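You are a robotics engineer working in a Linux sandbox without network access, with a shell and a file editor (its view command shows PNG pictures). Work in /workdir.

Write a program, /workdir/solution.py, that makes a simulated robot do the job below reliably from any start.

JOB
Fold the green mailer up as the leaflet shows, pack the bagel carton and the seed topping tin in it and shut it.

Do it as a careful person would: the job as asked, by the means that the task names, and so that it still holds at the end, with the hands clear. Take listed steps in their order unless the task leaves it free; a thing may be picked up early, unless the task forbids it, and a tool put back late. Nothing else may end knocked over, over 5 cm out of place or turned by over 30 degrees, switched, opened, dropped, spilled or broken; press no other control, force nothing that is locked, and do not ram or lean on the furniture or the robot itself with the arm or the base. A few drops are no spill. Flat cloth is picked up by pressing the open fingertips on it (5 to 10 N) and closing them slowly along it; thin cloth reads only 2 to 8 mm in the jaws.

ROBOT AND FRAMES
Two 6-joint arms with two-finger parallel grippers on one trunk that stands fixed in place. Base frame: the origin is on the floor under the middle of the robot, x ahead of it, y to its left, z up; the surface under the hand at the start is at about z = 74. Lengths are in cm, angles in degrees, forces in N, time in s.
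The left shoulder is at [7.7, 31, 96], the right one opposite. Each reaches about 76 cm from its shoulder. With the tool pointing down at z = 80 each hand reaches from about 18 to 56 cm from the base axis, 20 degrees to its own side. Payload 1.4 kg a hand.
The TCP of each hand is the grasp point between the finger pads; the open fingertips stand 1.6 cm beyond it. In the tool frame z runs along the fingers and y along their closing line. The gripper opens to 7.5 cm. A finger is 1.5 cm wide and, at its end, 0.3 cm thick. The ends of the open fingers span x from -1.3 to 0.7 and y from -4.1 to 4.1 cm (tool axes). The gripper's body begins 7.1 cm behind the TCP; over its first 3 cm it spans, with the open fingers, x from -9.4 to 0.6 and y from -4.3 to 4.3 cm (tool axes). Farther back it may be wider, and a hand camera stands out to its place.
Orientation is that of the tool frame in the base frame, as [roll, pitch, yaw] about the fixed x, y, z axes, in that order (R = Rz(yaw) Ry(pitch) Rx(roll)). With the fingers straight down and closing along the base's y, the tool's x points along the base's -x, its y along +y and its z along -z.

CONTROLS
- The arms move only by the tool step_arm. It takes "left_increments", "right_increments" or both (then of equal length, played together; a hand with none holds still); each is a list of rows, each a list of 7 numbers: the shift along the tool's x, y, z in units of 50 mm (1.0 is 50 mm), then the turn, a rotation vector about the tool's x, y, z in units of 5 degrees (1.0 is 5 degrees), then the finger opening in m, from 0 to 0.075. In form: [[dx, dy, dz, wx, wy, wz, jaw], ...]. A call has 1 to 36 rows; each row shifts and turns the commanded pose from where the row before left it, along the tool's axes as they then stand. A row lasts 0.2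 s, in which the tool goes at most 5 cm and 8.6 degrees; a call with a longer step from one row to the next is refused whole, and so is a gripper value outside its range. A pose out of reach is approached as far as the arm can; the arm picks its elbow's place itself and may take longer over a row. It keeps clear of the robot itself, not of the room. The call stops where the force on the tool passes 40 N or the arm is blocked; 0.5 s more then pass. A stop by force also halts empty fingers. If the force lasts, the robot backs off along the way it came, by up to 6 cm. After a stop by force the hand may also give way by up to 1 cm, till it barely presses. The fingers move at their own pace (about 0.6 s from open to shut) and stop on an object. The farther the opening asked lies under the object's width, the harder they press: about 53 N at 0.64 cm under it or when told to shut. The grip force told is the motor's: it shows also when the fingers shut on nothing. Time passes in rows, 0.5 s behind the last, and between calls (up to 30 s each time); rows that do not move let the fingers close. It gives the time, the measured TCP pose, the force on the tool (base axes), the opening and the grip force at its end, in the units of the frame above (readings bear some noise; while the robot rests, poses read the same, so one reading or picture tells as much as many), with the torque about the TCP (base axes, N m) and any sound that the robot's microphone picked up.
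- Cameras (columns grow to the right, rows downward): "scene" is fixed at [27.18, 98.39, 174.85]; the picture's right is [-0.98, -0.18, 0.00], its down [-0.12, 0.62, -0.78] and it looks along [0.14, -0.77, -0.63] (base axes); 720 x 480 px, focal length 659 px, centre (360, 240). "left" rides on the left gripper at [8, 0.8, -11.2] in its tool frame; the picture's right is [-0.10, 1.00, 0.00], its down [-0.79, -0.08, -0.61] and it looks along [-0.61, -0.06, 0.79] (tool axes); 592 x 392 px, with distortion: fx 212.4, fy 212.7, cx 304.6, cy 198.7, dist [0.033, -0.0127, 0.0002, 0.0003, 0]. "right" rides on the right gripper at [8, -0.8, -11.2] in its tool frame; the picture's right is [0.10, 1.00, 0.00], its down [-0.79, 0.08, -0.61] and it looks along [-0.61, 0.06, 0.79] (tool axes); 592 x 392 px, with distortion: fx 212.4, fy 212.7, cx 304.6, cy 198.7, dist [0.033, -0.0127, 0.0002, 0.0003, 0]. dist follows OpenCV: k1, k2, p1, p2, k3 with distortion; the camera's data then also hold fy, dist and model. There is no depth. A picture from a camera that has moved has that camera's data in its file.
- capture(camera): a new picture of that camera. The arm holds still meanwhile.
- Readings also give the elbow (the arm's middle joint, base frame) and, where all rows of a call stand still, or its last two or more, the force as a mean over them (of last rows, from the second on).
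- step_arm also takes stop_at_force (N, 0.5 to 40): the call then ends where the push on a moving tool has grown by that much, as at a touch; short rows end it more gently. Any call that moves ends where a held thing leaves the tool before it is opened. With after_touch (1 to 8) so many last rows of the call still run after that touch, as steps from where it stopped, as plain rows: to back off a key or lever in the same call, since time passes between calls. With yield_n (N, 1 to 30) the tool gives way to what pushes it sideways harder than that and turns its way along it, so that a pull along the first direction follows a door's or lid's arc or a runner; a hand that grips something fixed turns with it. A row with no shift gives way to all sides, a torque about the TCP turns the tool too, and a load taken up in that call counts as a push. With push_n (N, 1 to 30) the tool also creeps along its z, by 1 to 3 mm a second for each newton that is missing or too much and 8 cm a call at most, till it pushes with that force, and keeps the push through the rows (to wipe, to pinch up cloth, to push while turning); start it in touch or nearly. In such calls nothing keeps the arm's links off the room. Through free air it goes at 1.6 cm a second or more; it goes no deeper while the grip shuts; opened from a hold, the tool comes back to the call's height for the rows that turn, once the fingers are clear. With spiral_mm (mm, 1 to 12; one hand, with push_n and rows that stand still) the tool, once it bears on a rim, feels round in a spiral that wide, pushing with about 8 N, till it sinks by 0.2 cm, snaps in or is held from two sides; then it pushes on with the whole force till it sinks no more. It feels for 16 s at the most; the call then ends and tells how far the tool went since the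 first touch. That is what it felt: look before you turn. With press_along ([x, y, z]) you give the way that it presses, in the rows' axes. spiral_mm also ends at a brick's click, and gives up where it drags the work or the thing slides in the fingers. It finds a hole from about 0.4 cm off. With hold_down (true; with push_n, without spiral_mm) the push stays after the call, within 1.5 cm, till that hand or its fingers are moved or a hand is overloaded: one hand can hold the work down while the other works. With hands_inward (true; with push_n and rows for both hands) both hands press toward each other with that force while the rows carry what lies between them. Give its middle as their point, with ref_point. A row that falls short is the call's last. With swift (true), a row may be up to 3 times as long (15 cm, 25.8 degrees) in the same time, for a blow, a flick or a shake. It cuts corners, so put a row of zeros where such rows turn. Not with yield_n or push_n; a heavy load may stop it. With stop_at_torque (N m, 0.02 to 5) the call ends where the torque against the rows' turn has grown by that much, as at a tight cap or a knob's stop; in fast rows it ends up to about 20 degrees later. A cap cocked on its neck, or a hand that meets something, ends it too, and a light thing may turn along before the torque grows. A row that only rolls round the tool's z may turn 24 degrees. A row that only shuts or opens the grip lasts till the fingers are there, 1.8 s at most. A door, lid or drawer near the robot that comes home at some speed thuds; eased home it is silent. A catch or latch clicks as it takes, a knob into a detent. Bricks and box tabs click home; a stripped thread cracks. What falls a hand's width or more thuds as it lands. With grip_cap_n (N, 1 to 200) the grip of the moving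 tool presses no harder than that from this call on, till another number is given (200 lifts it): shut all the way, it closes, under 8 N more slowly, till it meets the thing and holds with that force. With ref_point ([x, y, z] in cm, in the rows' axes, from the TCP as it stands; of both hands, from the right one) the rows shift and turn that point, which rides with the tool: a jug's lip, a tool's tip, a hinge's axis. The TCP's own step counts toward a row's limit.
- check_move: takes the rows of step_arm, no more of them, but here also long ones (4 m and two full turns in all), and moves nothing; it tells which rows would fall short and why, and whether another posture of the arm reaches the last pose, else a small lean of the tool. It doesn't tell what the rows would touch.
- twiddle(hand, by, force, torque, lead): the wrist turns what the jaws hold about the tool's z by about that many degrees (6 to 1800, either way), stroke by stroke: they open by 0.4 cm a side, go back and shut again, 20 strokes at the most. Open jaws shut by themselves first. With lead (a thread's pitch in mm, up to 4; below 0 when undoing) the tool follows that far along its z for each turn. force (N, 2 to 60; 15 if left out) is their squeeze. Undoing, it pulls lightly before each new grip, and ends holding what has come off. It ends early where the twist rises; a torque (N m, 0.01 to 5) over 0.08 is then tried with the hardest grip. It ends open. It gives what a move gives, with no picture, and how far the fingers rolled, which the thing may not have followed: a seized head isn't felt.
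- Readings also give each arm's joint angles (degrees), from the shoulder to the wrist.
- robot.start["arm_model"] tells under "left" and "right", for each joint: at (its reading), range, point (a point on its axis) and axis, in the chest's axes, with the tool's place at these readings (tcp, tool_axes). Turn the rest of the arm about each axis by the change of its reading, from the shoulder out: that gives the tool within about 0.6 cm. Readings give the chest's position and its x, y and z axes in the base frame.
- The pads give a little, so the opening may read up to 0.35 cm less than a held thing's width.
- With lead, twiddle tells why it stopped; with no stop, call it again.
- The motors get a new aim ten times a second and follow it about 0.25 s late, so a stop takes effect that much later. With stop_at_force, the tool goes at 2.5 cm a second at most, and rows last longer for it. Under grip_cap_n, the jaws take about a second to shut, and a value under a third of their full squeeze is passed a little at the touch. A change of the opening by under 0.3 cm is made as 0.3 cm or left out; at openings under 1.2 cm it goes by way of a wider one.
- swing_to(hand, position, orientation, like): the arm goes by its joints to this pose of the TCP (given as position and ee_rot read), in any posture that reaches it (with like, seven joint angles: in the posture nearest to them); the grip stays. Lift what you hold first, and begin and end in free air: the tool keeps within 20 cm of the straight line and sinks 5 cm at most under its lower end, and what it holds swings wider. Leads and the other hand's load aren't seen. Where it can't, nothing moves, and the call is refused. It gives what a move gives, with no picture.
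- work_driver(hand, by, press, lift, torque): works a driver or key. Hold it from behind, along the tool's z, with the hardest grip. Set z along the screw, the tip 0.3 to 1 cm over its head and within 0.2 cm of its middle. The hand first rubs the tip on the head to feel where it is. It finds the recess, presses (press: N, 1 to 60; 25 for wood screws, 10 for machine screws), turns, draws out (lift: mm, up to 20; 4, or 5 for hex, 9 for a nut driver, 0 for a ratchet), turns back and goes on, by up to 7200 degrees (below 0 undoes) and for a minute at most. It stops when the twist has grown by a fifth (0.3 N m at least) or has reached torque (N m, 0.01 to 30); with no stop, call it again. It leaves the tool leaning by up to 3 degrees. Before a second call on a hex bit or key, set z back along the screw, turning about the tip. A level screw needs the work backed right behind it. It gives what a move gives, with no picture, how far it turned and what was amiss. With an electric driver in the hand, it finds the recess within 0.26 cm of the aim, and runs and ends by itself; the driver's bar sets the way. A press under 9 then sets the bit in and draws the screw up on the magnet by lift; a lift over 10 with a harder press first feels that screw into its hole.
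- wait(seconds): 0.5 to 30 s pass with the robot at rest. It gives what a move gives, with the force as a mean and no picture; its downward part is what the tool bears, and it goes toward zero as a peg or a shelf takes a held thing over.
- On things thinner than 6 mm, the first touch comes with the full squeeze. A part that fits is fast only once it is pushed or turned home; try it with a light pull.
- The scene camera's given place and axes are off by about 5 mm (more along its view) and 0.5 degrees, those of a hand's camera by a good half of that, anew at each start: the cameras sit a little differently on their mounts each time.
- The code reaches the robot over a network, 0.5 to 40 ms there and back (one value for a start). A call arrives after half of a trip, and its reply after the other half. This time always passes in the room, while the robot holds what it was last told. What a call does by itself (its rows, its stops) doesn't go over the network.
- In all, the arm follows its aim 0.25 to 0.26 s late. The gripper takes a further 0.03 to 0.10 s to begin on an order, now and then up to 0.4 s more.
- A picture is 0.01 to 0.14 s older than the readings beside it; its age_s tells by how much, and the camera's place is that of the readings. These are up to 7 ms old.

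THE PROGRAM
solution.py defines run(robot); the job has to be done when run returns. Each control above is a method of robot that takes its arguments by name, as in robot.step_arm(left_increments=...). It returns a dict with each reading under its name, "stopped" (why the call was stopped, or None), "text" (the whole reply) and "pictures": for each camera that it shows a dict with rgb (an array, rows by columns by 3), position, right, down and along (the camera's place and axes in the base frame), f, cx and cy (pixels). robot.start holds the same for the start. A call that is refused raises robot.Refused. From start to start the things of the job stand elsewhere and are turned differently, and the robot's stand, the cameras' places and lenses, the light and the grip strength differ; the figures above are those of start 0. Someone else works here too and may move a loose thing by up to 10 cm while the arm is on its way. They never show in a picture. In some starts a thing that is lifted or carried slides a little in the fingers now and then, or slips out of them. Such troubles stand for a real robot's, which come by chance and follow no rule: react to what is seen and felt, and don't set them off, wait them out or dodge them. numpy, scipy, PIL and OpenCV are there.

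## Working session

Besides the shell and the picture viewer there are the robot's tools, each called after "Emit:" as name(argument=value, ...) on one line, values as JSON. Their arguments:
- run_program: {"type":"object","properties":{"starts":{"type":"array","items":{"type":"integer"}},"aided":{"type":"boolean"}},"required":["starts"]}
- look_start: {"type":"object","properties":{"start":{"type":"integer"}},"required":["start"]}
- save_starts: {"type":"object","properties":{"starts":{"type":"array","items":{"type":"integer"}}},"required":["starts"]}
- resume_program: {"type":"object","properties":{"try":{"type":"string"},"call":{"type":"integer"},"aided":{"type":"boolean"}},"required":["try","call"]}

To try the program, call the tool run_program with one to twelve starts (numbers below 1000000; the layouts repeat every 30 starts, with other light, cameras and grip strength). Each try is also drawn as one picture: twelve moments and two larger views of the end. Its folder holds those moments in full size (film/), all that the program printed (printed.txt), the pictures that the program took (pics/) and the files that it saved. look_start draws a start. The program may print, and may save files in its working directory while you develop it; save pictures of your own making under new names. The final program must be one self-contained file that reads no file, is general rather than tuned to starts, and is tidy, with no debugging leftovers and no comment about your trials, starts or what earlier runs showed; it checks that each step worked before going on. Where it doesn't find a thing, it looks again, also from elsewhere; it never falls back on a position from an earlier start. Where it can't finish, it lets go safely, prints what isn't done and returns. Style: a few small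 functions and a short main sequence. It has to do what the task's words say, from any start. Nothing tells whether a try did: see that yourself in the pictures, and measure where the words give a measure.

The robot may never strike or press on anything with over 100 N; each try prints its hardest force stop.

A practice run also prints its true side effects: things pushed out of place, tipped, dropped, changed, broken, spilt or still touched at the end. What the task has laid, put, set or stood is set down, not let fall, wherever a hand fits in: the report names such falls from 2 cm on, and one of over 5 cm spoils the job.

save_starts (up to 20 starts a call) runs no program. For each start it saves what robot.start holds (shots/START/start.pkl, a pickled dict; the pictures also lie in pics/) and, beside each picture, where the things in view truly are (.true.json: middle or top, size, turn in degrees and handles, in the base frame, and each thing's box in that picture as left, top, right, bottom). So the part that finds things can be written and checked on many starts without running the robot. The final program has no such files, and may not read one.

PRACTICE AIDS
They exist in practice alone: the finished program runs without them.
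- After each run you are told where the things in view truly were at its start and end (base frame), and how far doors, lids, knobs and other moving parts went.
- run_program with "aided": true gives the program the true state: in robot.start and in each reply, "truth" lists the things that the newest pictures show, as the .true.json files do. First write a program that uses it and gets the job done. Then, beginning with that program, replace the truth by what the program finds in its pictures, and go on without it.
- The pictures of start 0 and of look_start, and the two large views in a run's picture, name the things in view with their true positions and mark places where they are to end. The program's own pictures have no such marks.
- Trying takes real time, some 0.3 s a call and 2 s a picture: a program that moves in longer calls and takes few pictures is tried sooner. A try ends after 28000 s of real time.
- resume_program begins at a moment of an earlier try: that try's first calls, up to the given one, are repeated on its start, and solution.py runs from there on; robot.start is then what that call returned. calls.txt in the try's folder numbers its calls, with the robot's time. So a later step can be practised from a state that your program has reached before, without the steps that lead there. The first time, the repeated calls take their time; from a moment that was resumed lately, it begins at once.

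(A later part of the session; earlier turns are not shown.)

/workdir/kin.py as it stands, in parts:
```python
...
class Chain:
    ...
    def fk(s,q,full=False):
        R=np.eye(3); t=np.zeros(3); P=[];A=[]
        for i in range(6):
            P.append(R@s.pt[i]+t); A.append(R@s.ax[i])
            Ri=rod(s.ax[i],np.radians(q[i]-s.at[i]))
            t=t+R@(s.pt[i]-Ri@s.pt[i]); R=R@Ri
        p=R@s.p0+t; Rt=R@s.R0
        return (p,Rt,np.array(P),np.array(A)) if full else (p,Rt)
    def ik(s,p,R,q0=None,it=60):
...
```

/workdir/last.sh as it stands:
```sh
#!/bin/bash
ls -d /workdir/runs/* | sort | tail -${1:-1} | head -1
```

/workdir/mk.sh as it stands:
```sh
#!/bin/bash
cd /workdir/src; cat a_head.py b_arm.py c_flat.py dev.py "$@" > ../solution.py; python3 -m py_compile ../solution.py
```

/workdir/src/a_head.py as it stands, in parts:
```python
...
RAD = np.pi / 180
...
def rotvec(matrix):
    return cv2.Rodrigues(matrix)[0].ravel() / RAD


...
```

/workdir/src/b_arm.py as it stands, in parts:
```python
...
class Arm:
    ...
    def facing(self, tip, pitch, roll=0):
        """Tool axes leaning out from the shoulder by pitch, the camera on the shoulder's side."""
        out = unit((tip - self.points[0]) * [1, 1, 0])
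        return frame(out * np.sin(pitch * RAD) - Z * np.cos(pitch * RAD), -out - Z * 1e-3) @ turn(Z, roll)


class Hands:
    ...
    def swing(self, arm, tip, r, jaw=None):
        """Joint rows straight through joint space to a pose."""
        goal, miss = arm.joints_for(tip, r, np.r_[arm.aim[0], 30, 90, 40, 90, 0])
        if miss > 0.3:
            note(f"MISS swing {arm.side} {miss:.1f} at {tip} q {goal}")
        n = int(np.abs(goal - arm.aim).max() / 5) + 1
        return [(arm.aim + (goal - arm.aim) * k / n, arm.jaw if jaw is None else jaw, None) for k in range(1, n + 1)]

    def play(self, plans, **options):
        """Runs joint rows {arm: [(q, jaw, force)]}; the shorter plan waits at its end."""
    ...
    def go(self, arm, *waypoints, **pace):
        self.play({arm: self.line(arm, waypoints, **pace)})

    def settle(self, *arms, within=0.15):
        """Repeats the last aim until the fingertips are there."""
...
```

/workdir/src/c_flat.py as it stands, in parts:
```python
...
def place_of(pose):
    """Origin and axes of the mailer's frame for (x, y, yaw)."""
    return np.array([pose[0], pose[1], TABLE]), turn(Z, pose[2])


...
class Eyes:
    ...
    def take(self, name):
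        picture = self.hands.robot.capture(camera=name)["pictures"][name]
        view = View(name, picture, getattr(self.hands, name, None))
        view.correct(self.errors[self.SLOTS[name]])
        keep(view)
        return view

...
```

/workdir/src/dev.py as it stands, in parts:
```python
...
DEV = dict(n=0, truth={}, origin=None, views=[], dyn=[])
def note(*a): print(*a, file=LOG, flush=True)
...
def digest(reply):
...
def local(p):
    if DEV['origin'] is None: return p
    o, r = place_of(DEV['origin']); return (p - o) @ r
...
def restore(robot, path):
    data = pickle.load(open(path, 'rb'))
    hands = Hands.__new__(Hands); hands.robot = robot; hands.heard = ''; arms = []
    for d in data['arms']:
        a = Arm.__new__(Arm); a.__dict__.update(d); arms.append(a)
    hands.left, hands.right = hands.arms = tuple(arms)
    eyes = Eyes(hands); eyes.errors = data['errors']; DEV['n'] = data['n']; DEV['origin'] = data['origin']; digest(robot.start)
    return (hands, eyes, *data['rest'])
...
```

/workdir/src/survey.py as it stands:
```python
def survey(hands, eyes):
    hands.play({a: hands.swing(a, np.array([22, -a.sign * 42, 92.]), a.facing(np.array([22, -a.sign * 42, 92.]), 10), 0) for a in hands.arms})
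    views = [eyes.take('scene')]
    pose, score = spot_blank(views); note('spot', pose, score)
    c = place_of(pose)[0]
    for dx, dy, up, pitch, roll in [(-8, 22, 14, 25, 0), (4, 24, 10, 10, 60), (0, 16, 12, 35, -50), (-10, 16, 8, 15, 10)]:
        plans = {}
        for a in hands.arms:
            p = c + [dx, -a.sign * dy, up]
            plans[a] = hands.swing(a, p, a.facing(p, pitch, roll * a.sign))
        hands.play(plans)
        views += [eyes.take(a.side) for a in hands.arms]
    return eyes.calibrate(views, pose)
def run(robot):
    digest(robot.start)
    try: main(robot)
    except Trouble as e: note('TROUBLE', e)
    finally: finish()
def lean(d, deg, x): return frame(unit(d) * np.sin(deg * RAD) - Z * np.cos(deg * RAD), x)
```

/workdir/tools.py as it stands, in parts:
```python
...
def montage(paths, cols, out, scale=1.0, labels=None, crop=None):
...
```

Emit:
run_program(starts=[1], aided=true)

```text
start 1: the program ran to its end; ended at 31 s after 36 calls; force stops 0; side effects: post box is still touched; picture: runs/008_start1/film.png
truly, at the start (base frame, cm): green mailer middle [37.5, -7.0, 74.1], turned -91.0 degrees; bagel carton middle [49.2, 28.5, 75.1], turned 33.0 degrees; green mailer inside top [37.9, -7.0, 74.3], turned -91.0 degrees; seed topping tin middle [47.7, -26.5, 74.8], turned -11.0 degrees; green mailer right inner wall middle [37.3, -26.4, 74.1], turned to 0.0 degrees (shut 90.0, open 0.0); green mailer right wall top middle [37.3, -23.0, 74.1], turned to 0.0 degrees (shut 90.0, open 0.0); green mailer right front ear middle [28.7, -18.4, 74.1], turned to -0.0 degrees (shut 90.0, open 0.0); green mailer left inner wall middle [37.7, 12.4, 74.1], turned to 0.0 degrees (shut 90.0, open 0.0); green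 mailer right outer wall middle [37.3, -19.5, 74.1], turned to -0.0 degrees (shut 90.0, open 0.0); green mailer left wall top middle [37.7, 9.0, 74.1], turned to 0.0 degrees (shut 90.0, open 0.0); green mailer right back ear middle [46.0, -18.6, 74.1], turned to 0.0 degrees (shut 90.0, open 0.0)
truly, at the end (base frame, cm): green mailer middle [37.5, -6.9, 74.1], turned -91.0 degrees; bagel carton middle [49.2, 28.5, 75.1], turned 33.0 degrees; green mailer inside top [37.9, -6.9, 74.3], turned -91.0 degrees; green mailer right inner wall middle [37.2, -26.3, 74.2], turned to 0.0 degrees (shut 90.0, open 0.0); green mailer left outer wall middle [37.7, 5.6, 74.2], turned to 0.0 degrees (shut 90.0, open 0.0); green mailer right wall top middle [37.3, -22.9, 74.2], turned to -0.0 degrees (shut 90.0, open 0.0); green mailer front wall middle [28.7, -6.8, 74.2], turned to 0.0 degrees (shut 90.0, open 0.0); green mailer back wall middle [46.3, -7.0, 74.2], turned to 0.0 degrees (shut 90.0, open 0.0); green mailer left front ear middle [29.0, 4.7, 74.2], turned to 0.0 degrees (shut 90.0, open 0.0); green mailer left back ear middle [46.3, 4.5, 74.2], turned to 0.0 degrees (shut 90.0, open 0.0); green mailer left wall top middle [37.7, 9.1, 74.2], turned to 0.0 degrees (shut 90.0, open 0.0); green mailer right outer wall middle [37.3, -19.4, 74.2], turned to 0.0 degrees (shut 90.0, open 0.0); green mailer left inner wall middle [37.7, 12.5, 74.2], turned to 0.0 degrees (shut 90.0, open 0.0); green mailer right front ear middle [28.7, -18.3, 74.2], turned to 0.0 degrees (shut 90.0, open 0.0); green mailer right back ear middle [46.0, -18.5, 74.2], turned to 0.0 degrees (shut 90.0, open 0.0); green mailer lid middle [54.9, -7.1, 74.1], turned to -0.0 degrees (shut 90.0, open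 0.0)
truly, parts that move: green mailer right inner wall turns from 90 (shut) to 0 (open) degrees: 0 at the start, 0 to 0 on the way, 0 at the end; green mailer right wall top turns from 90 (shut) to 0 (open) degrees: 0 at the start, 0 to 0 on the way, -0 at the end; green mailer right front ear turns from 90 (shut) to 0 (open) degrees: -0 at the start, -0 to -0 on the way, 0 at the end; green mailer left inner wall turns from 90 (shut) to 0 (open) degrees: 0 at the start, 0 to 0 on the way, 0 at the end; green mailer right outer wall turns from 90 (shut) to 0 (open) degrees: -0 at the start, -0 to -0 on the way, 0 at the end; green mailer left wall top turns from 90 (shut) to 0 (open) degrees: 0 at the start, 0 to 0 on the way, 0 at the end; green mailer right back ear turns from 90 (shut) to 0 (open) degrees: 0 at the start, 0 to 0 on the way, 0 at the end; green mailer front wall turns from 90 (shut) to 0 (open) degrees: 0 at the start, 0 to 0 on the way, 0 at the end
```

```bash
cd /workdir; d=$(./last.sh); cut -c1-260 $d/log.txt; tail -5 $d/printed.txt; tail -1 $d/calls.txt
```

```text
1 t2 L(22.0 41.9 92.1) e(-0.0 -0.1 0.1) F(3 1 1) j0.0 R(22.1 -41.9 92.1) e(0.1 0.1 0.1) F(-0 -1 1) j0.0 M(37.5 -7.0 -91)  
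spot [ 38. -12. -92.] 961.0
3 t6 L(29.8 10.2 87.6) e(-0.2 0.2 -0.4) F(-3 2 2) j0.0 R(29.9 -33.9 88.3) e(-0.1 0.1 0.3) F(1 -1 1) j0.0 M(37.5 -7.0 -91)  
6 t9 L(41.8 12.1 84.1) e(-0.2 0.1 0.1) F(-7 2 -1) j0.0 R(41.8 -36.1 83.9) e(-0.2 -0.1 -0.1) F(-1 0 0) j0.0 M(37.5 -7.0 -91)  
9 t13 L(37.9 4.1 85.8) e(-0.1 0.1 -0.2) F(4 -2 -0) j0.0 R(38.0 -28.0 86.1) e(0.1 -0.0 0.1) F(6 0 -1) j0.0 M(37.5 -7.0 -91)  
12 t16 L(28.1 4.0 82.0) e(0.1 -0.0 -0.0) F(-4 7 -0) j0.0 R(27.7 -28.1 81.7) e(-0.2 -0.1 -0.3) F(3 1 1) j0.0 M(37.5 -7.0 -91)  
calibrated on 8/9 [ 37.75  -6.44 -89.63] [-0.89  0.28 -0.93  1.73  1.64 -0.63  0.08 -0.1   0.09 -0.06  0.23  0.05  1.1  -2.61  1.12 -3.44 -1.12 -1.95  0.13 -0.23 -0.19  0.02 -0.12  0.06 -0.63  0.46 -0.19  0.27  0.38  0.65]
15 t18 L(-4.0 0.1 6.1) e(0.0 0.1 0.1) F(-2 -4 0) j0.0 R(23.5 0.1 6.0) e(-0.0 0.1 -0.0) F(-2 -4 2) j0.0 M(37.5 -7.0 -91)  
16 t19 L(-4.0 0.0 6.0) e(-0.0 0.0 0.0) F(-5 -4 1) j0.0 M(37.5 -7.0 -91)  
SAVED cal at call 16
17 t20 L(-4.2 -0.2 1.0) e(-0.2 -0.2 0.0) F(-2 -2 4) j0.0 R(23.4 -0.1 0.9) e(-0.1 -0.1 -0.1) F(-1 -1 3) j0.0 M(37.5 -7.0 -91)  
18 t20 L(-4.1 -0.0 0.6) e(-0.1 -0.0 0.1) F(-4 -5 2) j0.0 R(23.4 0.0 0.7) e(-0.1 0.0 0.1) F(-2 -3 2) j0.0 M(37.5 -7.0 -91)  
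19 t21 L(-3.8 0.1 0.6) e(0.2 0.1 0.3) F(-1 -3 2) j0.0 R(23.4 0.1 0.7) e(-0.1 0.1 0.4) F(1 2 4) j0.0 M(37.5 -7.0 -91)  
20 t22 L(-3.8 0.1 0.6) e(0.2 0.1 0.5) F(0 1 4) j0.0 R(23.5 0.0 0.7) e(-0.0 0.0 0.6) F(-0 -0 6) j0.0 M(37.5 -7.0 -91)  
21 t23 L(-4.0 -0.1 0.3) e(0.0 -0.1 0.0) F(1 -0 10) j0.0 R(23.5 0.0 0.7) e(-0.0 0.0 0.7) F(-2 -2 8) j0.0 M(37.5 -7.0 -91)  
23 t23 R(23.2 0.1 0.7) e(0.2 0.1 0.7) F(9 6 6) j0.0 M(37.5 -7.0 -91)  
24 t24 R(23.1 0.1 0.7) e(0.5 0.1 0.7) F(9 3 7) j0.0 M(37.5 -7.0 -91)  
25 t25 R(23.0 0.1 0.7) e(0.7 0.1 0.7) F(10 4 8) j0.0 M(37.5 -7.0 -91)  
27 t26 R(22.1 -0.3 0.7) e(-0.2 -0.3 0.6) F(4 -1 6) j0.0 M(37.5 -6.9 -91)  
28 t26 R(22.1 -0.3 0.7) e(-0.2 -0.3 0.4) F(4 -4 4) j0.0 M(37.5 -6.9 -91)  
29 t27 R(22.1 -0.2 0.8) e(-0.2 -0.2 0.2) F(4 -1 -3) j0.0 M(37.5 -6.9 -91)  
30 t28 R(21.9 -0.1 1.0) e(-0.3 -0.1 -0.0) F(5 5 -0) j0.0 M(37.5 -6.9 -91)  
31 t28 R(20.8 -0.7 1.8) e(-1.2 -0.7 0.3) F(1 -0 -4) j0.0 M(37.5 -6.9 -91)  
32 t29 R(20.6 -0.5 2.2) e(-0.9 -0.5 0.2) F(2 4 -2) j0.0 M(37.5 -6.9 -91)  
33 t30 R(19.1 -0.6 2.8) e(-1.4 -0.6 0.3) F(3 6 -2) j0.0 M(37.5 -6.9 -91)  
35 t31 R(23.7 -0.0 2.5) e(-0.3 -0.0 -0.0) F(-3 -7 1) j0.0 M(37.5 -6.9 -91)  
36 30.8 s capture
```

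```bash
cd /workdir/src; cat > x1.py <<'EOF'
def main(robot):
    hands, eyes, pose = restore(robot, '/workdir/runs/008_start1/cal.pkl'); L, R = hands.arms
    o, ax = place_of(pose); W = lambda u, v, w: o + ax @ [u, v, w]; U, V = ax[:, 0], ax[:, 1]
    rl = L.facing(W(-4, 0, 0), 25)
    hands.go(L, (W(-4, 0, 1), rl), (W(-4, 0, 0.3), rl, 0, -12 * Z))
    for name, rr, jaw in [('A', lean(-U, 35, -V), 4), ('B', lean(-U, 55, -V), 4), ('D', lean(-U, 15, -V), 7), ('C', lean(-U, 10, -U), 0)]:
        note('----', name)
        off = rr[:, 1] * (jaw / 2) * np.sign(rr[2, 1]) if jaw else 0
        T = lambda u, w, f=None: (W(u, 0, w) + off, rr, jaw, f)
        hands.go(R, T(23.4, 4), T(23.4, 1.2)); hands.settle(R)
        hands.go(R, T(23.4, 0.6), T(23.4, 0.3), T(23.4, 0.0))
        w0 = local(R.pose()[0] - off)[2]; note('w0', w0)
        hands.go(R, T(23.0, w0 - 0.1), T(22.6, w0 - 0.1, -2 * U), T(22.4, w0 - 0.1, -5 * U))
        eyes.take('right')
        for u, w in [(22.4, 0.2), (22.4, 0.5), (22.3, 1), (22, 1.6)]:
            hands.go(R, T(u, w0 + w, -5 * U))
        eyes.take('right')
        hands.go(R, T(25, 2.5))
EOF
../mk.sh survey.py x1.py
```

```text
(no output)
```

Emit:
resume_program(try="008_start1", call=16, aided=true)

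```text
start 1: the program ran to its end; ended at 57 s after 48 calls; force stops 0; side effects: post box is still touched; picture: runs/009_start1/film.png
truly, at the start (base frame, cm): green mailer middle [37.5, -7.0, 74.1], turned -91.0 degrees; bagel carton middle [49.2, 28.5, 75.1], turned 33.0 degrees; green mailer inside top [37.9, -7.0, 74.3], turned -91.0 degrees; seed topping tin middle [47.7, -26.5, 74.8], turned -11.0 degrees; green mailer right inner wall middle [37.3, -26.4, 74.1], turned to 0.0 degrees (shut 90.0, open 0.0); green mailer right wall top middle [37.3, -23.0, 74.1], turned to 0.0 degrees (shut 90.0, open 0.0); green mailer right front ear middle [28.7, -18.4, 74.1], turned to -0.0 degrees (shut 90.0, open 0.0); green mailer left inner wall middle [37.7, 12.4, 74.1], turned to 0.0 degrees (shut 90.0, open 0.0); green mailer right outer wall middle [37.3, -19.5, 74.1], turned to -0.0 degrees (shut 90.0, open 0.0); green mailer left wall top middle [37.7, 9.0, 74.1], turned to 0.0 degrees (shut 90.0, open 0.0); green mailer right back ear middle [46.0, -18.6, 74.1], turned to 0.0 degrees (shut 90.0, open 0.0)
truly, at the end (base frame, cm): green mailer middle [37.5, -6.9, 74.1], turned -91.0 degrees; bagel carton middle [49.2, 28.5, 75.1], turned 33.0 degrees; green mailer inside top [37.9, -6.9, 74.3], turned -91.0 degrees; seed topping tin middle [47.7, -26.5, 74.8], turned -11.0 degrees; green mailer right inner wall middle [37.3, -26.3, 74.2], turned to 0.6 degrees (shut 90.0, open 0.0); green mailer left outer wall middle [37.7, 5.6, 74.2], turned to 0.0 degrees (shut 90.0, open 0.0); green mailer front wall middle [28.7, -6.8, 74.2], turned to 0.0 degrees (shut 90.0, open 0.0); green mailer left front ear middle [29.0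, 4.7, 74.2], turned to 0.0 degrees (shut 90.0, open 0.0); green mailer right wall top middle [37.3, -22.9, 74.2], turned to 0.5 degrees (shut 90.0, open 0.0); green mailer left wall top middle [37.7, 9.1, 74.2], turned to -0.0 degrees (shut 90.0, open 0.0); green mailer back wall middle [46.3, -7.0, 74.2], turned to 0.0 degrees (shut 90.0, open 0.0); green mailer left back ear middle [46.3, 4.5, 74.2], turned to 0.0 degrees (shut 90.0, open 0.0); green mailer right outer wall middle [37.3, -19.4, 74.1], turned to -0.0 degrees (shut 90.0, open 0.0); green mailer left inner wall middle [37.7, 12.5, 74.2], turned to -0.0 degrees (shut 90.0, open 0.0); green mailer right front ear middle [28.7, -18.3, 74.2], turned to 0.0 degrees (shut 90.0, open 0.0); green mailer right back ear middle [46.0, -18.5, 74.2], turned to 0.0 degrees (shut 90.0, open 0.0)
truly, parts that move: green mailer right inner wall turns from 90 (shut) to 0 (open) degrees: 0 at the start, 0 to 3.6 on the way, 0.6 at the end; green mailer right wall top turns from 90 (shut) to 0 (open) degrees: 0 at the start, 0 to 3.9 on the way, 0.5 at the end; green mailer right front ear turns from 90 (shut) to 0 (open) degrees: -0 at the start, -0 to -0 on the way, 0 at the end; green mailer left inner wall turns from 90 (shut) to 0 (open) degrees: 0 at the start, 0 to 0 on the way, -0 at the end; green mailer right outer wall turns from 90 (shut) to 0 (open) degrees: -0 at the start, -0 to 3.1 on the way, -0 at the end; green mailer left wall top turns from 90 (shut) to 0 (open) degrees: 0 at the start, 0 to 0 on the way, -0 at the end; green mailer right back ear turns from 90 (shut) to 0 (open) degrees: 0 at the start, 0 to 0 on the way, 0 at the end; green mailer front wall turns from 90 (shut) to 0 (open) degrees: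 0 at the start, 0 to 0 on the way, 0 at the end
```

```bash
cd /workdir; d=$(./last.sh); cut -c1-160 $d/log.txt; tail -5 $d/printed.txt; tail -1 $d/calls.txt; python3 -c "
from tools import *
fs=sorted(glob.glob('$d/pics/*right.png'))[-8:]
montage(fs,4,'tmp/m.png',1.4,[f[-13:-4] for f in fs],crop=(170,60,450,260))"
```

```text
17 t20 L(-4.7 -0.9 0.3) e(-0.7 -0.9 -0.0) F(-2 -3 17) j0.0 M(37.5 -7.0 -91)  
---- A
18 t21 R(21.6 -0.2 2.2) e(-0.2 -0.2 -0.1) F(-1 -4 3) j4.0 M(37.5 -7.0 -91)  
19 t22 R(21.8 0.0 2.3) e(0.1 0.0 -0.0) F(-1 3 -1) j4.0 M(37.5 -7.0 -91)  
20 t23 R(21.7 0.1 1.9) e(-0.1 0.1 0.7) F(2 1 7) j4.0 M(37.5 -7.0 -91)  
w0 0.7242619447613805
21 t24 R(20.3 -0.3 2.0) e(-0.4 -0.3 0.2) F(7 1 -2) j4.0 M(37.5 -7.0 -91)  
23 t25 R(20.0 -0.0 2.5) e(-0.8 -0.0 0.4) F(2 1 -1) j4.0 M(37.5 -7.0 -91)  
24 t25 R(19.7 -0.3 2.7) e(-1.1 -0.3 0.4) F(3 6 -4) j4.0 M(37.5 -7.0 -91)  
25 t26 R(19.4 -0.6 3.4) e(-1.2 -0.6 0.5) F(1 -1 -2) j4.0 M(37.5 -7.0 -91)  
26 t27 R(19.1 -0.1 3.9) e(-1.3 -0.1 0.4) F(2 1 -1) j4.0 M(37.5 -7.0 -91)  
28 t28 R(23.4 0.2 3.9) e(0.1 0.2 0.3) F(-3 -5 2) j4.0 M(37.5 -7.0 -91)  
---- B
29 t29 R(22.3 0.3 2.9) e(0.0 0.3 0.1) F(-3 -2 3) j4.0 M(37.5 -7.0 -91)  
30 t30 R(22.2 0.1 3.0) e(-0.0 0.1 0.1) F(-1 -1 0) j4.0 M(37.5 -7.0 -91)  
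31 t30 R(22.2 -0.2 2.7) e(-0.1 -0.2 -0.1) F(-4 -5 3) j4.0 M(37.5 -7.0 -91)  
32 t31 R(22.3 0.0 2.9) e(0.0 0.0 0.1) F(2 4 -3) j4.0 M(37.5 -7.0 -91)  
33 t32 R(22.4 0.3 2.6) e(0.1 0.3 0.9) F(-2 -3 5) j4.0 M(37.5 -7.0 -91)  
w0 0.9453046838122532
34 t33 R(20.8 0.1 2.9) e(-0.4 0.1 0.4) F(9 5 -2) j4.0 M(37.5 -7.0 -91)  
36 t34 R(20.9 0.1 2.8) e(-0.4 0.1 0.1) F(4 4 -2) j4.0 M(37.5 -7.0 -91)  
37 t35 R(20.6 -0.1 3.0) e(-0.6 -0.1 -0.0) F(5 6 -5) j4.0 M(37.5 -7.0 -91)  
38 t35 R(20.1 -0.6 4.1) e(-1.1 -0.6 0.5) F(1 -0 -1) j4.0 M(37.5 -7.0 -91)  
39 t36 R(19.9 -0.3 4.6) e(-1.0 -0.3 0.4) F(3 3 -4) j4.0 M(37.5 -7.0 -91)  
41 t37 R(23.7 0.1 4.1) e(-0.2 0.1 -0.0) F(-3 -6 4) j4.0 M(37.5 -7.0 -91)  
---- D
42 t39 R(19.9 0.1 2.1) e(-0.1 0.1 -0.0) F(1 1 2) j7.0 M(37.5 -7.0 -91)  
43 t40 R(20.0 -0.2 2.1) e(0.0 -0.2 -0.0) F(1 3 -2) j7.0 M(37.5 -7.0 -91)  
44 t40 R(20.1 -0.1 2.1) e(0.1 -0.1 -0.1) F(-0 4 -1) j7.0 M(37.5 -7.0 -91)  
45 t41 R(20.0 0.1 1.5) e(-0.0 0.1 0.6) F(0 -1 7) j7.0 M(37.5 -7.0 -91)  
w0 0.6031240209132278
46 t42 R(18.6 0.0 1.6) e(-0.5 0.0 0.2) F(6 -1 3) j7.0 M(37.5 -7.0 -91)  
48 t43 R(18.6 -0.1 1.6) e(-0.4 -0.1 -0.1) F(3 4 -2) j7.0 M(37.5 -7.0 -91)  
49 t44 R(18.6 -0.1 2.0) e(-0.4 -0.1 -0.1) F(3 -2 -3) j7.0 M(37.5 -7.0 -91) row=1  
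50 t45 R(18.6 -0.0 2.4) e(-0.3 -0.0 -0.1) F(3 -1 -3) j7.0 M(37.5 -7.0 -91) riw=1 row=2 rwt=1  
51 t45 R(18.5 -0.1 3.1) e(-0.2 -0.1 -0.0) F(5 1 -2) j7.0 M(37.5 -7.0 -91) riw=4 row=3 rwt=4  
53 t46 R(21.4 0.1 3.5) e(-0.2 0.1 0.1) F(-0 -0 0) j7.0 M(37.5 -7.0 -91)  
---- C
54 t50 R(23.3 0.0 1.1) e(-0.1 0.0 -0.1) F(-1 0 3) j0.0 M(37.5 -7.0 -91)  
55 t50 R(23.3 -0.0 1.1) e(-0.1 -0.0 -0.0) F(-1 2 -3) j0.0 M(37.5 -7.0 -91)  
56 t52 R(23.4 0.1 0.5) e(0.0 0.1 0.5) F(-1 -2 8) j0.0 M(37.5 -7.0 -91)  
w0 0.548164416602674
57 t53 R(22.5 -0.1 0.6) e(0.1 -0.1 0.1) F(9 3 -3) j0.0 M(37.5 -6.9 -91)  
59 t54 R(22.5 -0.0 0.7) e(0.1 -0.0 -0.0) F(7 3 -3) j0.0 M(37.5 -6.9 -91)  
60 t54 R(20.2 -0.9 1.5) e(-2.2 -0.9 0.5) F(0 3 -0) j0.0 M(37.5 -6.9 -91)  
61 t55 R(20.4 -0.3 2.0) e(-1.9 -0.3 0.5) F(1 -3 -0) j0.0 M(37.5 -6.9 -91)  
62 t56 R(20.2 -0.6 2.6) e(-1.8 -0.6 0.5) F(-0 -1 -3) j0.0 M(37.5 -6.9 -91)  
64 t56 R(25.0 0.1 2.6) e(-0.0 0.1 0.1) F(-2 -3 1) j0.0 M(37.5 -6.9 -91)  
64 56.5 s step_arm
```

View /workdir/tmp/m.png

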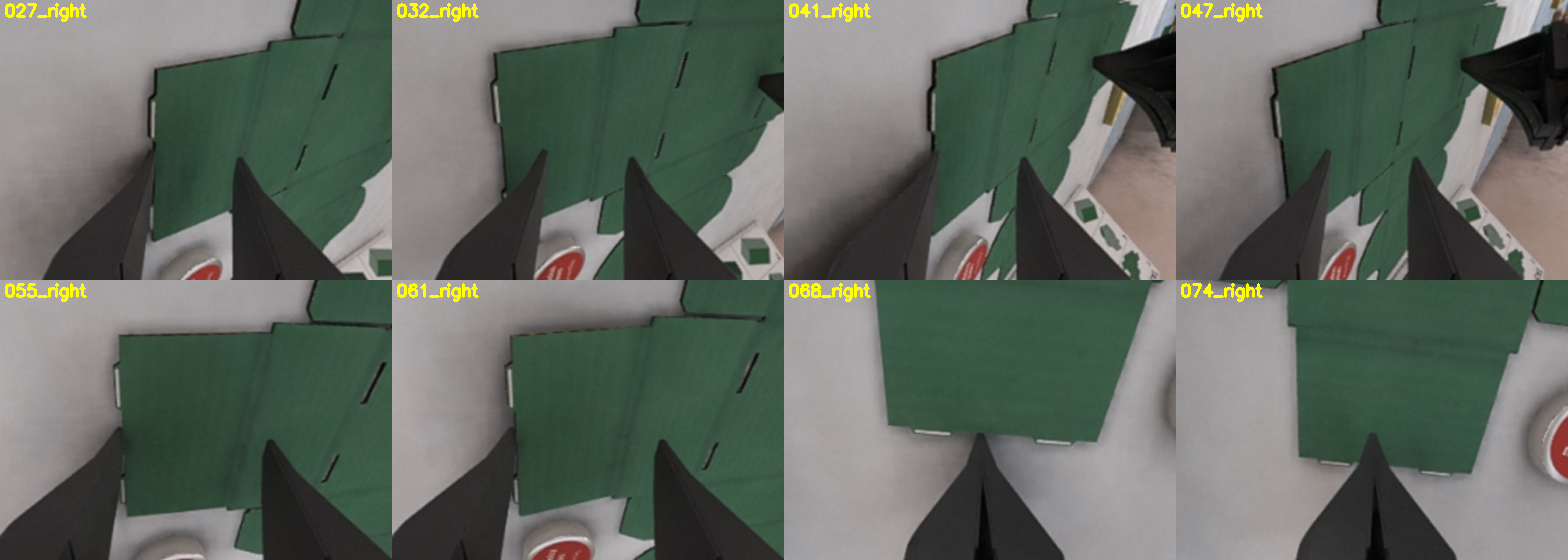

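```bash
cd /workdir/src; cat > x1.py <<'EOF'
def rows_to(arm, poses):
    p0, r0 = arm.command; out = []
    for p, r in poses:
        out.append([*map(float, r0.T @ (p - p0) / 5), *map(float, rotvec(r0.T @ r) / 5), 0.0]); p0, r0 = p, r
    return out
def main(robot):
    hands, eyes, pose = restore(robot, '/workdir/runs/008_start1/cal.pkl'); L, R = hands.arms
    pl = np.array([36, 12, 82.]); pr = np.array([36, -20, 82.])
    hands.play({L: hands.swing(L, pl, L.facing(pl, 20)), R: hands.swing(R, pr, R.facing(pr, 20))})
    t = time.time()
    r = robot.check_move(right_increments=rows_to(R, [(R.command[0] + k * Y, R.command[1]) for k in range(1, 37)]))
    note(r['text'], {k: v for k, v in r.items() if k not in ('text', 'truth')}, time.time() - t)
    r = robot.check_move(right_increments=rows_to(R, [(R.command[0] + 30 * Y, R.command[1])]))
    note(r['text'], time.time() - t)
    r = robot.check_move(right_increments=rows_to(R, [(R.command[0] + k * Y, R.command[1]) for k in (10, 20, 30)]), left_increments=rows_to(L, [(L.command[0] + k * Z, L.command[1]) for k in (1, 2, 3)]))
    note(r['text'], time.time() - t)
EOF
../mk.sh survey.py x1.py; cd ..; cat > tmp/k.py <<'EOF'
import sys; sys.path.insert(0,'/workdir')
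from kin import *
np.set_printoptions(precision=2,suppress=True,linewidth=200)
D=sum([pickle.load(open(d+'/dev.pkl','rb'))['dyn'] for d in sys.argv[1:]],[])
A_=[];B_=[]
for side,q,cmd,F,T in D:
    ch=Chain(side); qc,_=ch.ik(*cmd,q); p,R,P,A=ch.fk(q,True)
    J=np.vstack([np.cross(A,p-P).T/100,A.T]); A_.append(np.radians(qc-q)); B_.append(-J.T@np.r_[F,T])
A_=np.array(A_);B_=np.array(B_)
for j in range(6):
    x=np.polyfit(A_[:,j],B_[:,j],1); print(j,x,np.corrcoef(A_[:,j],B_[:,j])[0,1],np.degrees(A_[:,j]).std(),B_[:,j].std())
import itertools
for j in [0,1,2,3,4]:
    o=np.argsort(A_[:,j])[::5]; print(j,[(round(np.degrees(A_[i,j]),1),round(B_[i,j],1)) for i in o].__str__().replace('np.float64',''))
EOF
python3 tmp/k.py runs/008_start1 runs/009_start1 | tr -d '()' 
```

```text
0 [78.13  0.08] 0.888553028709357 0.6108276767843105 0.9374372501725102
1 [43.42  0.25] 0.7219393085606586 1.204058746937028 1.263868869977555
2 [94.05 -0.12] 0.809178780595612 0.700754546371048 1.4215982876774003
3 [6.28 0.02] 0.13053085974233197 1.0681990764203597 0.8963472552278082
4 [14.83  0.03] 0.8538915595636029 1.3120591409659776 0.39771226751929756
5 [11.32  0.01] 0.7434369968060802 0.5607207624466697 0.14907030629183177
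0 [-0.7, -0.7, -0.4, -0.6, -0.3, -0.3, -0.3, -0.6, -0.2, -0.3, -0.2, -0.4, -0.1, -0.6, 0.1, -0.4, 0.1, 0.6, 0.1, -0.5, 0.3, 0.5, 0.4, 1.4, 0.8, 1.0, 1.2, 1.4, 1.5, 2.0]
1 [-1.3, 0.1, -1.1, 0.2, -1.0, -0.8, -0.8, 0.1, -0.7, -0.1, -0.6, -0.5, -0.4, 0.1, 0.4, 0.1, 0.6, -0.3, 0.7, 0.1, 0.8, -0.6, 1.0, 0.2, 1.2, 1.7, 1.6, 1.6, 1.9, 1.7]
2 [-0.9, -2.7, -0.6, -1.5, -0.5, -2.8, -0.4, -1.9, -0.3, -0.5, -0.2, -1.5, -0.0, -0.2, 0.2, -1.7, 0.4, 0.2, 0.5, 1.3, 0.6, 0.2, 0.8, 1.1, 0.8, 1.4, 1.1, 1.7, 1.6, 2.5]
3 [-2.2, 0.3, -1.5, -0.6, -1.0, 0.8, -0.7, -0.5, -0.5, -0.6, -0.5, 1.1, -0.2, 1.0, -0.1, -1.2, 0.0, 1.4, 0.4, -1.1, 0.5, 0.5, 0.5, -0.1, 0.7, -0.8, 0.8, 1.0, 1.1, 0.8]
4 [-4.4, -0.9, -3.5, -1.1, -2.0, -0.8, -1.1, -0.5, -0.8, -0.5, -0.5, 0.0, -0.5, -0.0, -0.4, 0.1, -0.4, -0.4, -0.3, -0.3, -0.2, -0.3, 0.3, 0.1, 0.4, -0.1, 0.5, 0.3, 0.7, 0.4]
```

Emit:
resume_program(try="008_start1", call=16)

```text
start 1: the program ran to its end; ended at 21 s after 4 calls; force stops 0; side effects: none; picture: runs/010_start1/film.png
truly, at the start (base frame, cm): green mailer middle [37.5, -7.0, 74.1], turned -91.0 degrees; bagel carton middle [49.2, 28.5, 75.1], turned 33.0 degrees; green mailer inside top [37.9, -7.0, 74.3], turned -91.0 degrees; seed topping tin middle [47.7, -26.5, 74.8], turned -11.0 degrees; green mailer right inner wall middle [37.3, -26.4, 74.1], turned to 0.0 degrees (shut 90.0, open 0.0); green mailer right wall top middle [37.3, -23.0, 74.1], turned to 0.0 degrees (shut 90.0, open 0.0); green mailer right front ear middle [28.7, -18.4, 74.1], turned to -0.0 degrees (shut 90.0, open 0.0); green mailer left inner wall middle [37.7, 12.4, 74.1], turned to 0.0 degrees (shut 90.0, open 0.0); green mailer right outer wall middle [37.3, -19.5, 74.1],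 turned to -0.0 degrees (shut 90.0, open 0.0); green mailer left wall top middle [37.7, 9.0, 74.1], turned to 0.0 degrees (shut 90.0, open 0.0); green mailer right back ear middle [46.0, -18.6, 74.1], turned to 0.0 degrees (shut 90.0, open 0.0)
truly, at the end (base frame, cm): green mailer middle [37.5, -7.0, 74.1], turned -91.0 degrees; bagel carton middle [49.2, 28.5, 75.1], turned 33.0 degrees; green mailer inside top [37.9, -7.0, 74.3], turned -91.0 degrees; seed topping tin middle [47.7, -26.5, 74.8], turned -11.0 degrees; green mailer left inner wall middle [37.7, 12.4, 74.1], turned to 0.0 degrees (shut 90.0, open 0.0); green mailer right outer wall middle [37.3, -19.5, 74.1], turned to -0.0 degrees (shut 90.0, open 0.0); green mailer left wall top middle [37.7, 9.0, 74.1], turned to 0.0 degrees (shut 90.0, open 0.0); green mailer right wall top middle [37.3, -23.0, 74.1], turned to 0.0 degrees (shut 90.0, open 0.0); green mailer right inner wall middle [37.3, -26.4, 74.1], turned to 0.0 degrees (shut 90.0, open 0.0); green mailer left outer wall middle [37.6, 5.5, 74.1], turned to -0.0 degrees (shut 90.0, open 0.0); green mailer right front ear middle [28.7, -18.4, 74.1], turned to -0.0 degrees (shut 90.0, open 0.0); green mailer left front ear middle [29.0, 4.6, 74.1], turned to -0.0 degrees (shut 90.0, open 0.0); green mailer right back ear middle [46.0, -18.6, 74.1], turned to 0.0 degrees (shut 90.0, open 0.0); green mailer left back ear middle [46.3, 4.4, 74.1], turned to 0.0 degrees (shut 90.0, open 0.0); green mailer front wall middle [28.7, -6.9, 74.1], turned to 0.0 degrees (shut 90.0, open 0.0); green mailer back wall middle [46.3, -7.1, 74.1], turned to -0.0 degrees (shut 90.0, open 0.0)
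truly, parts that move: green mailer right inner wall turns from 90 (shut) to 0 (open) degrees: 0 at the start, 0 to 0 on the way, 0 at the end; green mailer right wall top turns from 90 (shut) to 0 (open) degrees: 0 at the start, 0 to 0 on the way, 0 at the end; green mailer right front ear turns from 90 (shut) to 0 (open) degrees: -0 at the start, -0 to -0 on the way, -0 at the end; green mailer left inner wall turns from 90 (shut) to 0 (open) degrees: 0 at the start, 0 to 0 on the way, 0 at the end; green mailer right outer wall turns from 90 (shut) to 0 (open) degrees: -0 at the start, -0 to -0 on the way, -0 at the end; green mailer left wall top turns from 90 (shut) to 0 (open) degrees: 0 at the start, 0 to 0 on the way, 0 at the end; green mailer right back ear turns from 90 (shut) to 0 (open) degrees: 0 at the start, 0 to 0 on the way, 0 at the end; green mailer left outer wall turns from 90 (shut) to 0 (open) degrees: -0 at the start, -0 to -0 on the way, -0 at the end
```

```bash
cd /workdir; d=$(./last.sh); cut -c1-1200 $d/log.txt; tail -5 $d/printed.txt
```

```text
17 t21 L(-18.5 -2.0 7.8) e(-0.0 -0.3 -0.2) F(3 5 -1) j0.0 R(13.5 -1.7 8.0) e(-0.0 0.1 -0.0) F(-0 4 -0) j0.0   
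right hand would fall short: row 20, 21, 22, 23, 24, 25, 26, 27, 28, 29, 30, 31, 32, 33, 34, 35, 36 (row 20: the arm would meet the other arm; short by 0.9 cm and 0.0 degrees; no clear posture reaches the last pose from here) {'stopped': None, 'right hand would fall short': 'row 20, 21, 22, 23, 24, 25, 26, 27, 28, 29, 30, 31, 32, 33, 34, 35, 36 (row 20: the arm would meet the other arm; short by 0.9 cm and 0.0 degrees; no clear posture reaches the last pose from here)', 'pictures': {}} 0.177778959274292
right hand would fall short: row 1 (row 1: the arm would meet the other arm; short by 10.6 cm and 0.0 degrees; no clear posture reaches the last pose from here) 0.26700592041015625
right hand would fall short: row 3 (row 3: the arm would meet the other arm; short by 10.1 cm and 0.0 degrees; no clear posture reaches the last pose from here) 0.3861076831817627
```

```bash
cd /workdir/src; cat > x1.py <<'EOF'
def main(robot):
    hands, eyes, pose = restore(robot, '/workdir/runs/008_start1/cal.pkl'); L, R = hands.arms
    o, ax = place_of(pose); W = lambda u, v, w: o + ax @ [u, v, w]; U, V = ax[:, 0], ax[:, 1]
    rl = L.facing(W(-6, 3, 0), 35)
    hands.go(L, (W(-7.5, 3.5, 4), rl), (W(-7.5, 3.5, 1), rl), (W(-7.5, 3.5, 0.3), rl, 0, -8 * Z))
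    for name, hinge, d, size, xdir in [('ear', W(9.0, -8.4, 0), -U, 5.25, -V), ('front', W(6.5, -5.65, 0), V, 6.3, U)]:
        note('----', name)
        rr = lean(d, 10, xdir); jaw = 7
        off = rr[:, 1] * (jaw / 2) * np.sign(rr[2, 1])
        def T(rad, ang, dw=0, f=0):
            e = -d * np.cos(ang * RAD) + Z * np.sin(ang * RAD)
            return (hinge + e * rad + dw * Z + off, rr, jaw, -f * e)
        hands.go(R, (R.pose()[0] + 4 * Z, R.pose()[1]), T(size + 0.8, 0, 5), T(size + 0.8, 0, 1.2)); hands.settle(R)
        hands.go(R, T(size + 0.8, 0, 0.6), T(size + 0.8, 0, 0.3), T(size + 0.8, 0, 0.0))
        w0 = local(R.pose()[0] - off)[2]; note('w0', w0)
        hands.go(R, T(size + 0.4, 0, w0 - 0.15), T(size, 0, w0 - 0.15), T(size - 0.3, 0, w0 - 0.15))
        hands.go(R, T(size - 0.2, 0, w0 - 0.15, 4))
        hands.go(R, *[T(size - 0.2, a, w0, 4) for a in (3, 6, 10, 15)])
        hands.go(R, *[T(size - 0.2, a, w0, 4) for a in (20, 27, 35, 45)])
        eyes.take('right')
        hands.go(R, *[T(size - 0.2 - k, a, w0, 2) for k, a in ((0.2, 52), (0.5, 60))])
        for top in (60, 90, 120, 140):
            hands.go(R, *[T(size - 1.2, a, w0) for a in np.linspace(55, top, 5)])
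            hands.go(R, T(size - 1.2, top - 30, w0), T(size + 0.5, 30, w0))
        eyes.take('right'); eyes.take('left')
        for k in (5, 20):
            r = robot.wait(seconds=k); DEV['n'] += 1; note('wait', digest(r))
        hands.go(R, T(size + 0.5, 30, 8))
EOF
../mk.sh survey.py x1.py
```

```text
(no output)
```

Emit:
resume_program(try="008_start1", call=16, aided=true)

```text
start 1: the program ran to its end; ended at 117 s after 48 calls; force stops 0; side effects: post box is still touched; picture: runs/011_start1/film.png
truly, at the start (base frame, cm): green mailer middle [37.5, -7.0, 74.1], turned -91.0 degrees; bagel carton middle [49.2, 28.5, 75.1], turned 33.0 degrees; green mailer inside top [37.9, -7.0, 74.3], turned -91.0 degrees; seed topping tin middle [47.7, -26.5, 74.8], turned -11.0 degrees; green mailer right inner wall middle [37.3, -26.4, 74.1], turned to 0.0 degrees (shut 90.0, open 0.0); green mailer right wall top middle [37.3, -23.0, 74.1], turned to 0.0 degrees (shut 90.0, open 0.0); green mailer right front ear middle [28.7, -18.4, 74.1], turned to -0.0 degrees (shut 90.0, open 0.0); green mailer left inner wall middle [37.7, 12.4, 74.1], turned to 0.0 degrees (shut 90.0, open 0.0); green mailer right outer wall middle [37.3, -19.5, 74.1], turned to -0.0 degrees (shut 90.0, open 0.0); green mailer left wall top middle [37.7, 9.0, 74.1], turned to 0.0 degrees (shut 90.0, open 0.0); green mailer right back ear middle [46.0, -18.6, 74.1], turned to 0.0 degrees (shut 90.0, open 0.0)
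truly, at the end (base frame, cm): green mailer middle [37.6, -7.1, 74.1], turned -91.0 degrees; bagel carton middle [49.2, 28.5, 75.1], turned 33.0 degrees; green mailer inside top [38.0, -7.1, 74.3], turned -91.0 degrees; seed topping tin middle [47.7, -26.5, 74.8], turned -11.0 degrees; green mailer left outer wall middle [37.7, 5.4, 74.2], turned to 0.0 degrees (shut 90.0, open 0.0); green mailer left back ear middle [46.4, 4.4, 74.2], turned to 0.0 degrees (shut 90.0, open 0.0); green mailer left wall top middle [37.8, 8.9, 74.2], turned to -0.0 degrees (shut 90.0, open 0.0); green mailer back wall middle [46.4, -7.1, 74.1], turned to 0.0 degrees (shut 90.0, open 0.0); green mailer left inner wall middle [37.8, 12.4, 74.2], turned to -0.0 degrees (shut 90.0, open 0.0); green mailer left front ear middle [29.1, 4.5, 74.2], turned to 0.0 degrees (shut 90.0, open 0.0); green mailer right front ear middle [28.8, -18.5, 74.2], turned to 0.7 degrees (shut 90.0, open 0.0); green mailer front wall middle [28.8, -7.0, 74.2], turned to 1.1 degrees (shut 90.0, open 0.0); green mailer left lid wing middle [55.2, 3.3, 74.2], turned to 0.0 degrees (shut 90.0, open 0.0); green mailer right outer wall middle [37.5, -19.6, 74.2], turned to -0.0 degrees (shut 90.0, open 0.0); green mailer lid middle [55.1, -7.2, 74.1], turned to -0.0 degrees (shut 90.0, open 0.0); green mailer right wall top middle [37.4, -23.0, 74.2], turned to -0.0 degrees (shut 90.0, open 0.0)
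truly, parts that move: green mailer right inner wall turns from 90 (shut) to 0 (open) degrees: 0 at the start, 0 to 0 on the way, 0 at the end; green mailer right wall top turns from 90 (shut) to 0 (open) degrees: 0 at the start, 0 to 0 on the way, -0 at the end; green mailer right front ear turns from 90 (shut) to 0 (open) degrees: -0 at the start, -0 to 12.5 on the way, 0.7 at the end; green mailer left inner wall turns from 90 (shut) to 0 (open) degrees: 0 at the start, 0 to 0 on the way, -0 at the end; green mailer right outer wall turns from 90 (shut) to 0 (open) degrees: -0 at the start, -0 to -0 on the way, -0 at the end; green mailer left wall top turns from 90 (shut) to 0 (open) degrees: 0 at the start, 0 to 0 on the way, -0 at the end; green mailer right back ear turns from 90 (shut) to 0 (open) degrees: 0 at the start, 0 to 0 on the way, 0 at the end; green mailer left outer wall turns from 90 (shut) to 0 (open) degrees: -0 at the start, -0 to -0 on the way, 0 at the end
```

```bash
cd /workdir; d=$(./last.sh); cut -c1-200 $d/log.txt; tail -5 $d/printed.txt; python3 -c "
from tools import *
fs=sorted(glob.glob('$d/pics/*.png'))[-6:]
montage(fs,3,'tmp/m.png',0.8,[f[-13:-4] for f in fs])"
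```

```text
17 t20 L(-8.1 2.7 0.3) e(-0.6 -0.8 0.0) F(-3 -3 15) j0.0 M(37.5 -7.0 -91)  
---- ear
18 t22 R(11.5 -8.8 1.6) e(-0.1 -0.4 -0.2) F(2 -4 2) j7.0 M(37.5 -7.0 -91)  
19 t23 R(11.5 -8.6 1.7) e(-0.1 -0.2 -0.1) F(-0 -2 0) j7.0 M(37.5 -7.0 -91)  
20 t23 R(11.6 -8.5 1.8) e(-0.0 -0.1 -0.1) F(-1 -3 -3) j7.0 M(37.5 -7.0 -91)  
21 t24 R(11.6 -8.4 1.0) e(-0.0 -0.0 0.4) F(-1 -0 8) j7.0 M(37.5 -7.0 -91)  
w0 0.42263083927096545
22 t26 R(11.2 -8.4 1.0) e(0.7 -0.0 0.1) F(4 -3 5) j7.0 M(37.5 -7.0 -91)  
23 t26 R(11.1 -8.5 1.0) e(0.5 -0.1 0.1) F(6 2 6) j7.0 M(37.5 -7.0 -91)  
24 t28 R(10.3 -8.7 2.2) e(-0.2 -0.3 -0.1) F(3 -1 -4) j7.0 M(37.4 -7.0 -91) rfe=12  
25 t29 R(8.4 -7.8 4.5) e(-0.7 0.6 -0.1) F(2 -2 -1) j7.0 M(37.4 -6.9 -91)  
27 t30 R(7.6 -8.3 4.8) e(-0.2 0.1 -0.1) F(3 -7 2) j7.0 M(37.4 -6.9 -91)  
28 t31 R(7.6 -8.4 4.5) e(0.1 -0.0 -0.0) F(1 0 -3) j7.0 M(37.4 -7.0 -91)  
29 t32 R(10.5 -8.6 3.8) e(-0.0 -0.2 -0.1) F(-3 4 -4) j7.0 M(37.4 -7.0 -91)  
30 t34 R(5.6 -8.3 5.1) e(0.1 0.1 0.1) F(4 -3 0) j7.0 M(37.4 -7.0 -91)  
31 t35 R(10.7 -8.5 4.0) e(0.1 -0.1 0.1) F(-2 3 -0) j7.0 M(37.4 -7.0 -91)  
32 t36 R(3.5 -8.3 4.6) e(-0.0 0.1 0.0) F(3 -2 1) j7.0 M(37.4 -7.0 -91)  
33 t37 R(10.6 -8.4 3.7) e(0.1 0.0 -0.2) F(-3 5 -2) j7.0 M(37.4 -7.0 -91)  
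34 t39 R(2.5 -8.4 3.7) e(0.0 0.0 0.0) F(3 -1 1) j7.0 M(37.4 -7.0 -91)  
35 t40 R(10.6 -8.4 3.8) e(0.1 -0.0 -0.1) F(-3 5 -2) j7.0 M(37.4 -7.0 -91)  
wait M(37.4 -7.0 -91)
wait M(37.4 -7.0 -91)
40 t67 R(10.6 -8.3 11.5) e(0.1 0.1 0.1) F(-0 -0 -3) j7.0 M(37.4 -7.0 -91)  
---- front
41 t71 R(6.7 -9.4 1.8) e(0.2 -0.1 -0.0) F(0 -0 3) j7.0 M(37.5 -7.0 -91)  
42 t72 R(6.6 -9.6 1.7) e(0.1 -0.3 -0.1) F(0 0 1) j7.0 M(37.5 -7.0 -91)  
43 t72 R(6.3 -9.3 1.8) e(-0.2 0.0 -0.0) F(5 -2 2) j7.0 M(37.5 -7.0 -91)  
44 t73 R(6.7 -9.4 1.8) e(0.2 -0.1 -0.0) F(-3 1 -3) j7.0 M(37.5 -7.0 -91)  
45 t74 R(6.4 -9.4 1.1) e(-0.1 -0.1 0.5) F(0 -0 7) j7.0 M(37.5 -7.0 -91)  
w0 0.4963706931883678
46 t75 R(6.6 -8.7 1.1) e(0.1 -0.5 0.1) F(2 -4 4) j7.0 M(37.5 -7.0 -91)  
47 t76 R(6.4 -7.9 1.1) e(-0.1 0.5 0.2) F(-3 -2 2) j7.0 M(37.5 -7.0 -91)  
48 t77 R(5.3 -6.1 3.1) e(-1.2 2.0 0.4) F(-0 0 -3) j7.0 M(37.6 -7.0 -91) fw=1  
49 t79 R(5.9 -5.2 5.4) e(-0.6 1.4 0.0) F(-1 -0 -1) j7.0 M(37.6 -7.0 -91) fw=1  
51 t80 R(6.3 -4.6 5.9) e(-0.2 0.4 -0.0) F(-1 -0 -1) j7.0 M(37.6 -7.0 -91) fw=1  
52 t81 R(6.6 -4.7 5.5) e(0.1 0.0 0.0) F(-0 -1 1) j7.0 M(37.6 -7.0 -91) fw=1  
53 t82 R(6.6 -8.2 4.6) e(0.1 -0.1 0.1) F(-2 5 -2) j7.0 M(37.6 -7.0 -91) fw=1  
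54 t84 R(6.5 -2.2 6.2) e(0.0 0.0 0.0) F(1 -4 0) j7.0 M(37.6 -7.0 -91) fw=1  
55 t85 R(6.5 -8.1 4.5) e(0.0 0.0 0.0) F(-2 4 -1) j7.0 M(37.6 -7.0 -91) fw=1  
56 t86 R(6.6 0.2 5.6) e(0.1 -0.2 0.1) F(2 -5 0) j7.0 M(37.6 -7.0 -91) fw=1  ['the right forearm leant on something, up to 8 N']
57 t87 R(6.6 -8.0 4.7) e(0.1 0.1 0.2) F(-3 6 -2) j7.0 M(37.6 -7.0 -91) fw=1  
58 t89 R(6.7 1.6 4.5) e(0.2 -0.1 0.1) F(4 -5 3) j7.0 M(37.6 -7.0 -91) fw=1  ['the right forearm leant on something, up to 6 N']
59 t90 R(6.4 -7.9 4.4) e(-0.1 0.2 -0.1) F(-3 4 -2) j7.0 M(37.6 -7.0 -91) fw=1  
wait M(37.6 -7.0 -91) fw=1
wait M(37.6 -7.1 -91) fw=1
64 t117 R(6.4 -7.9 12.0) e(-0.1 0.2 -0.0) F(1 0 -2) j7.0 M(37.6 -7.1 -91) fw=1  
```

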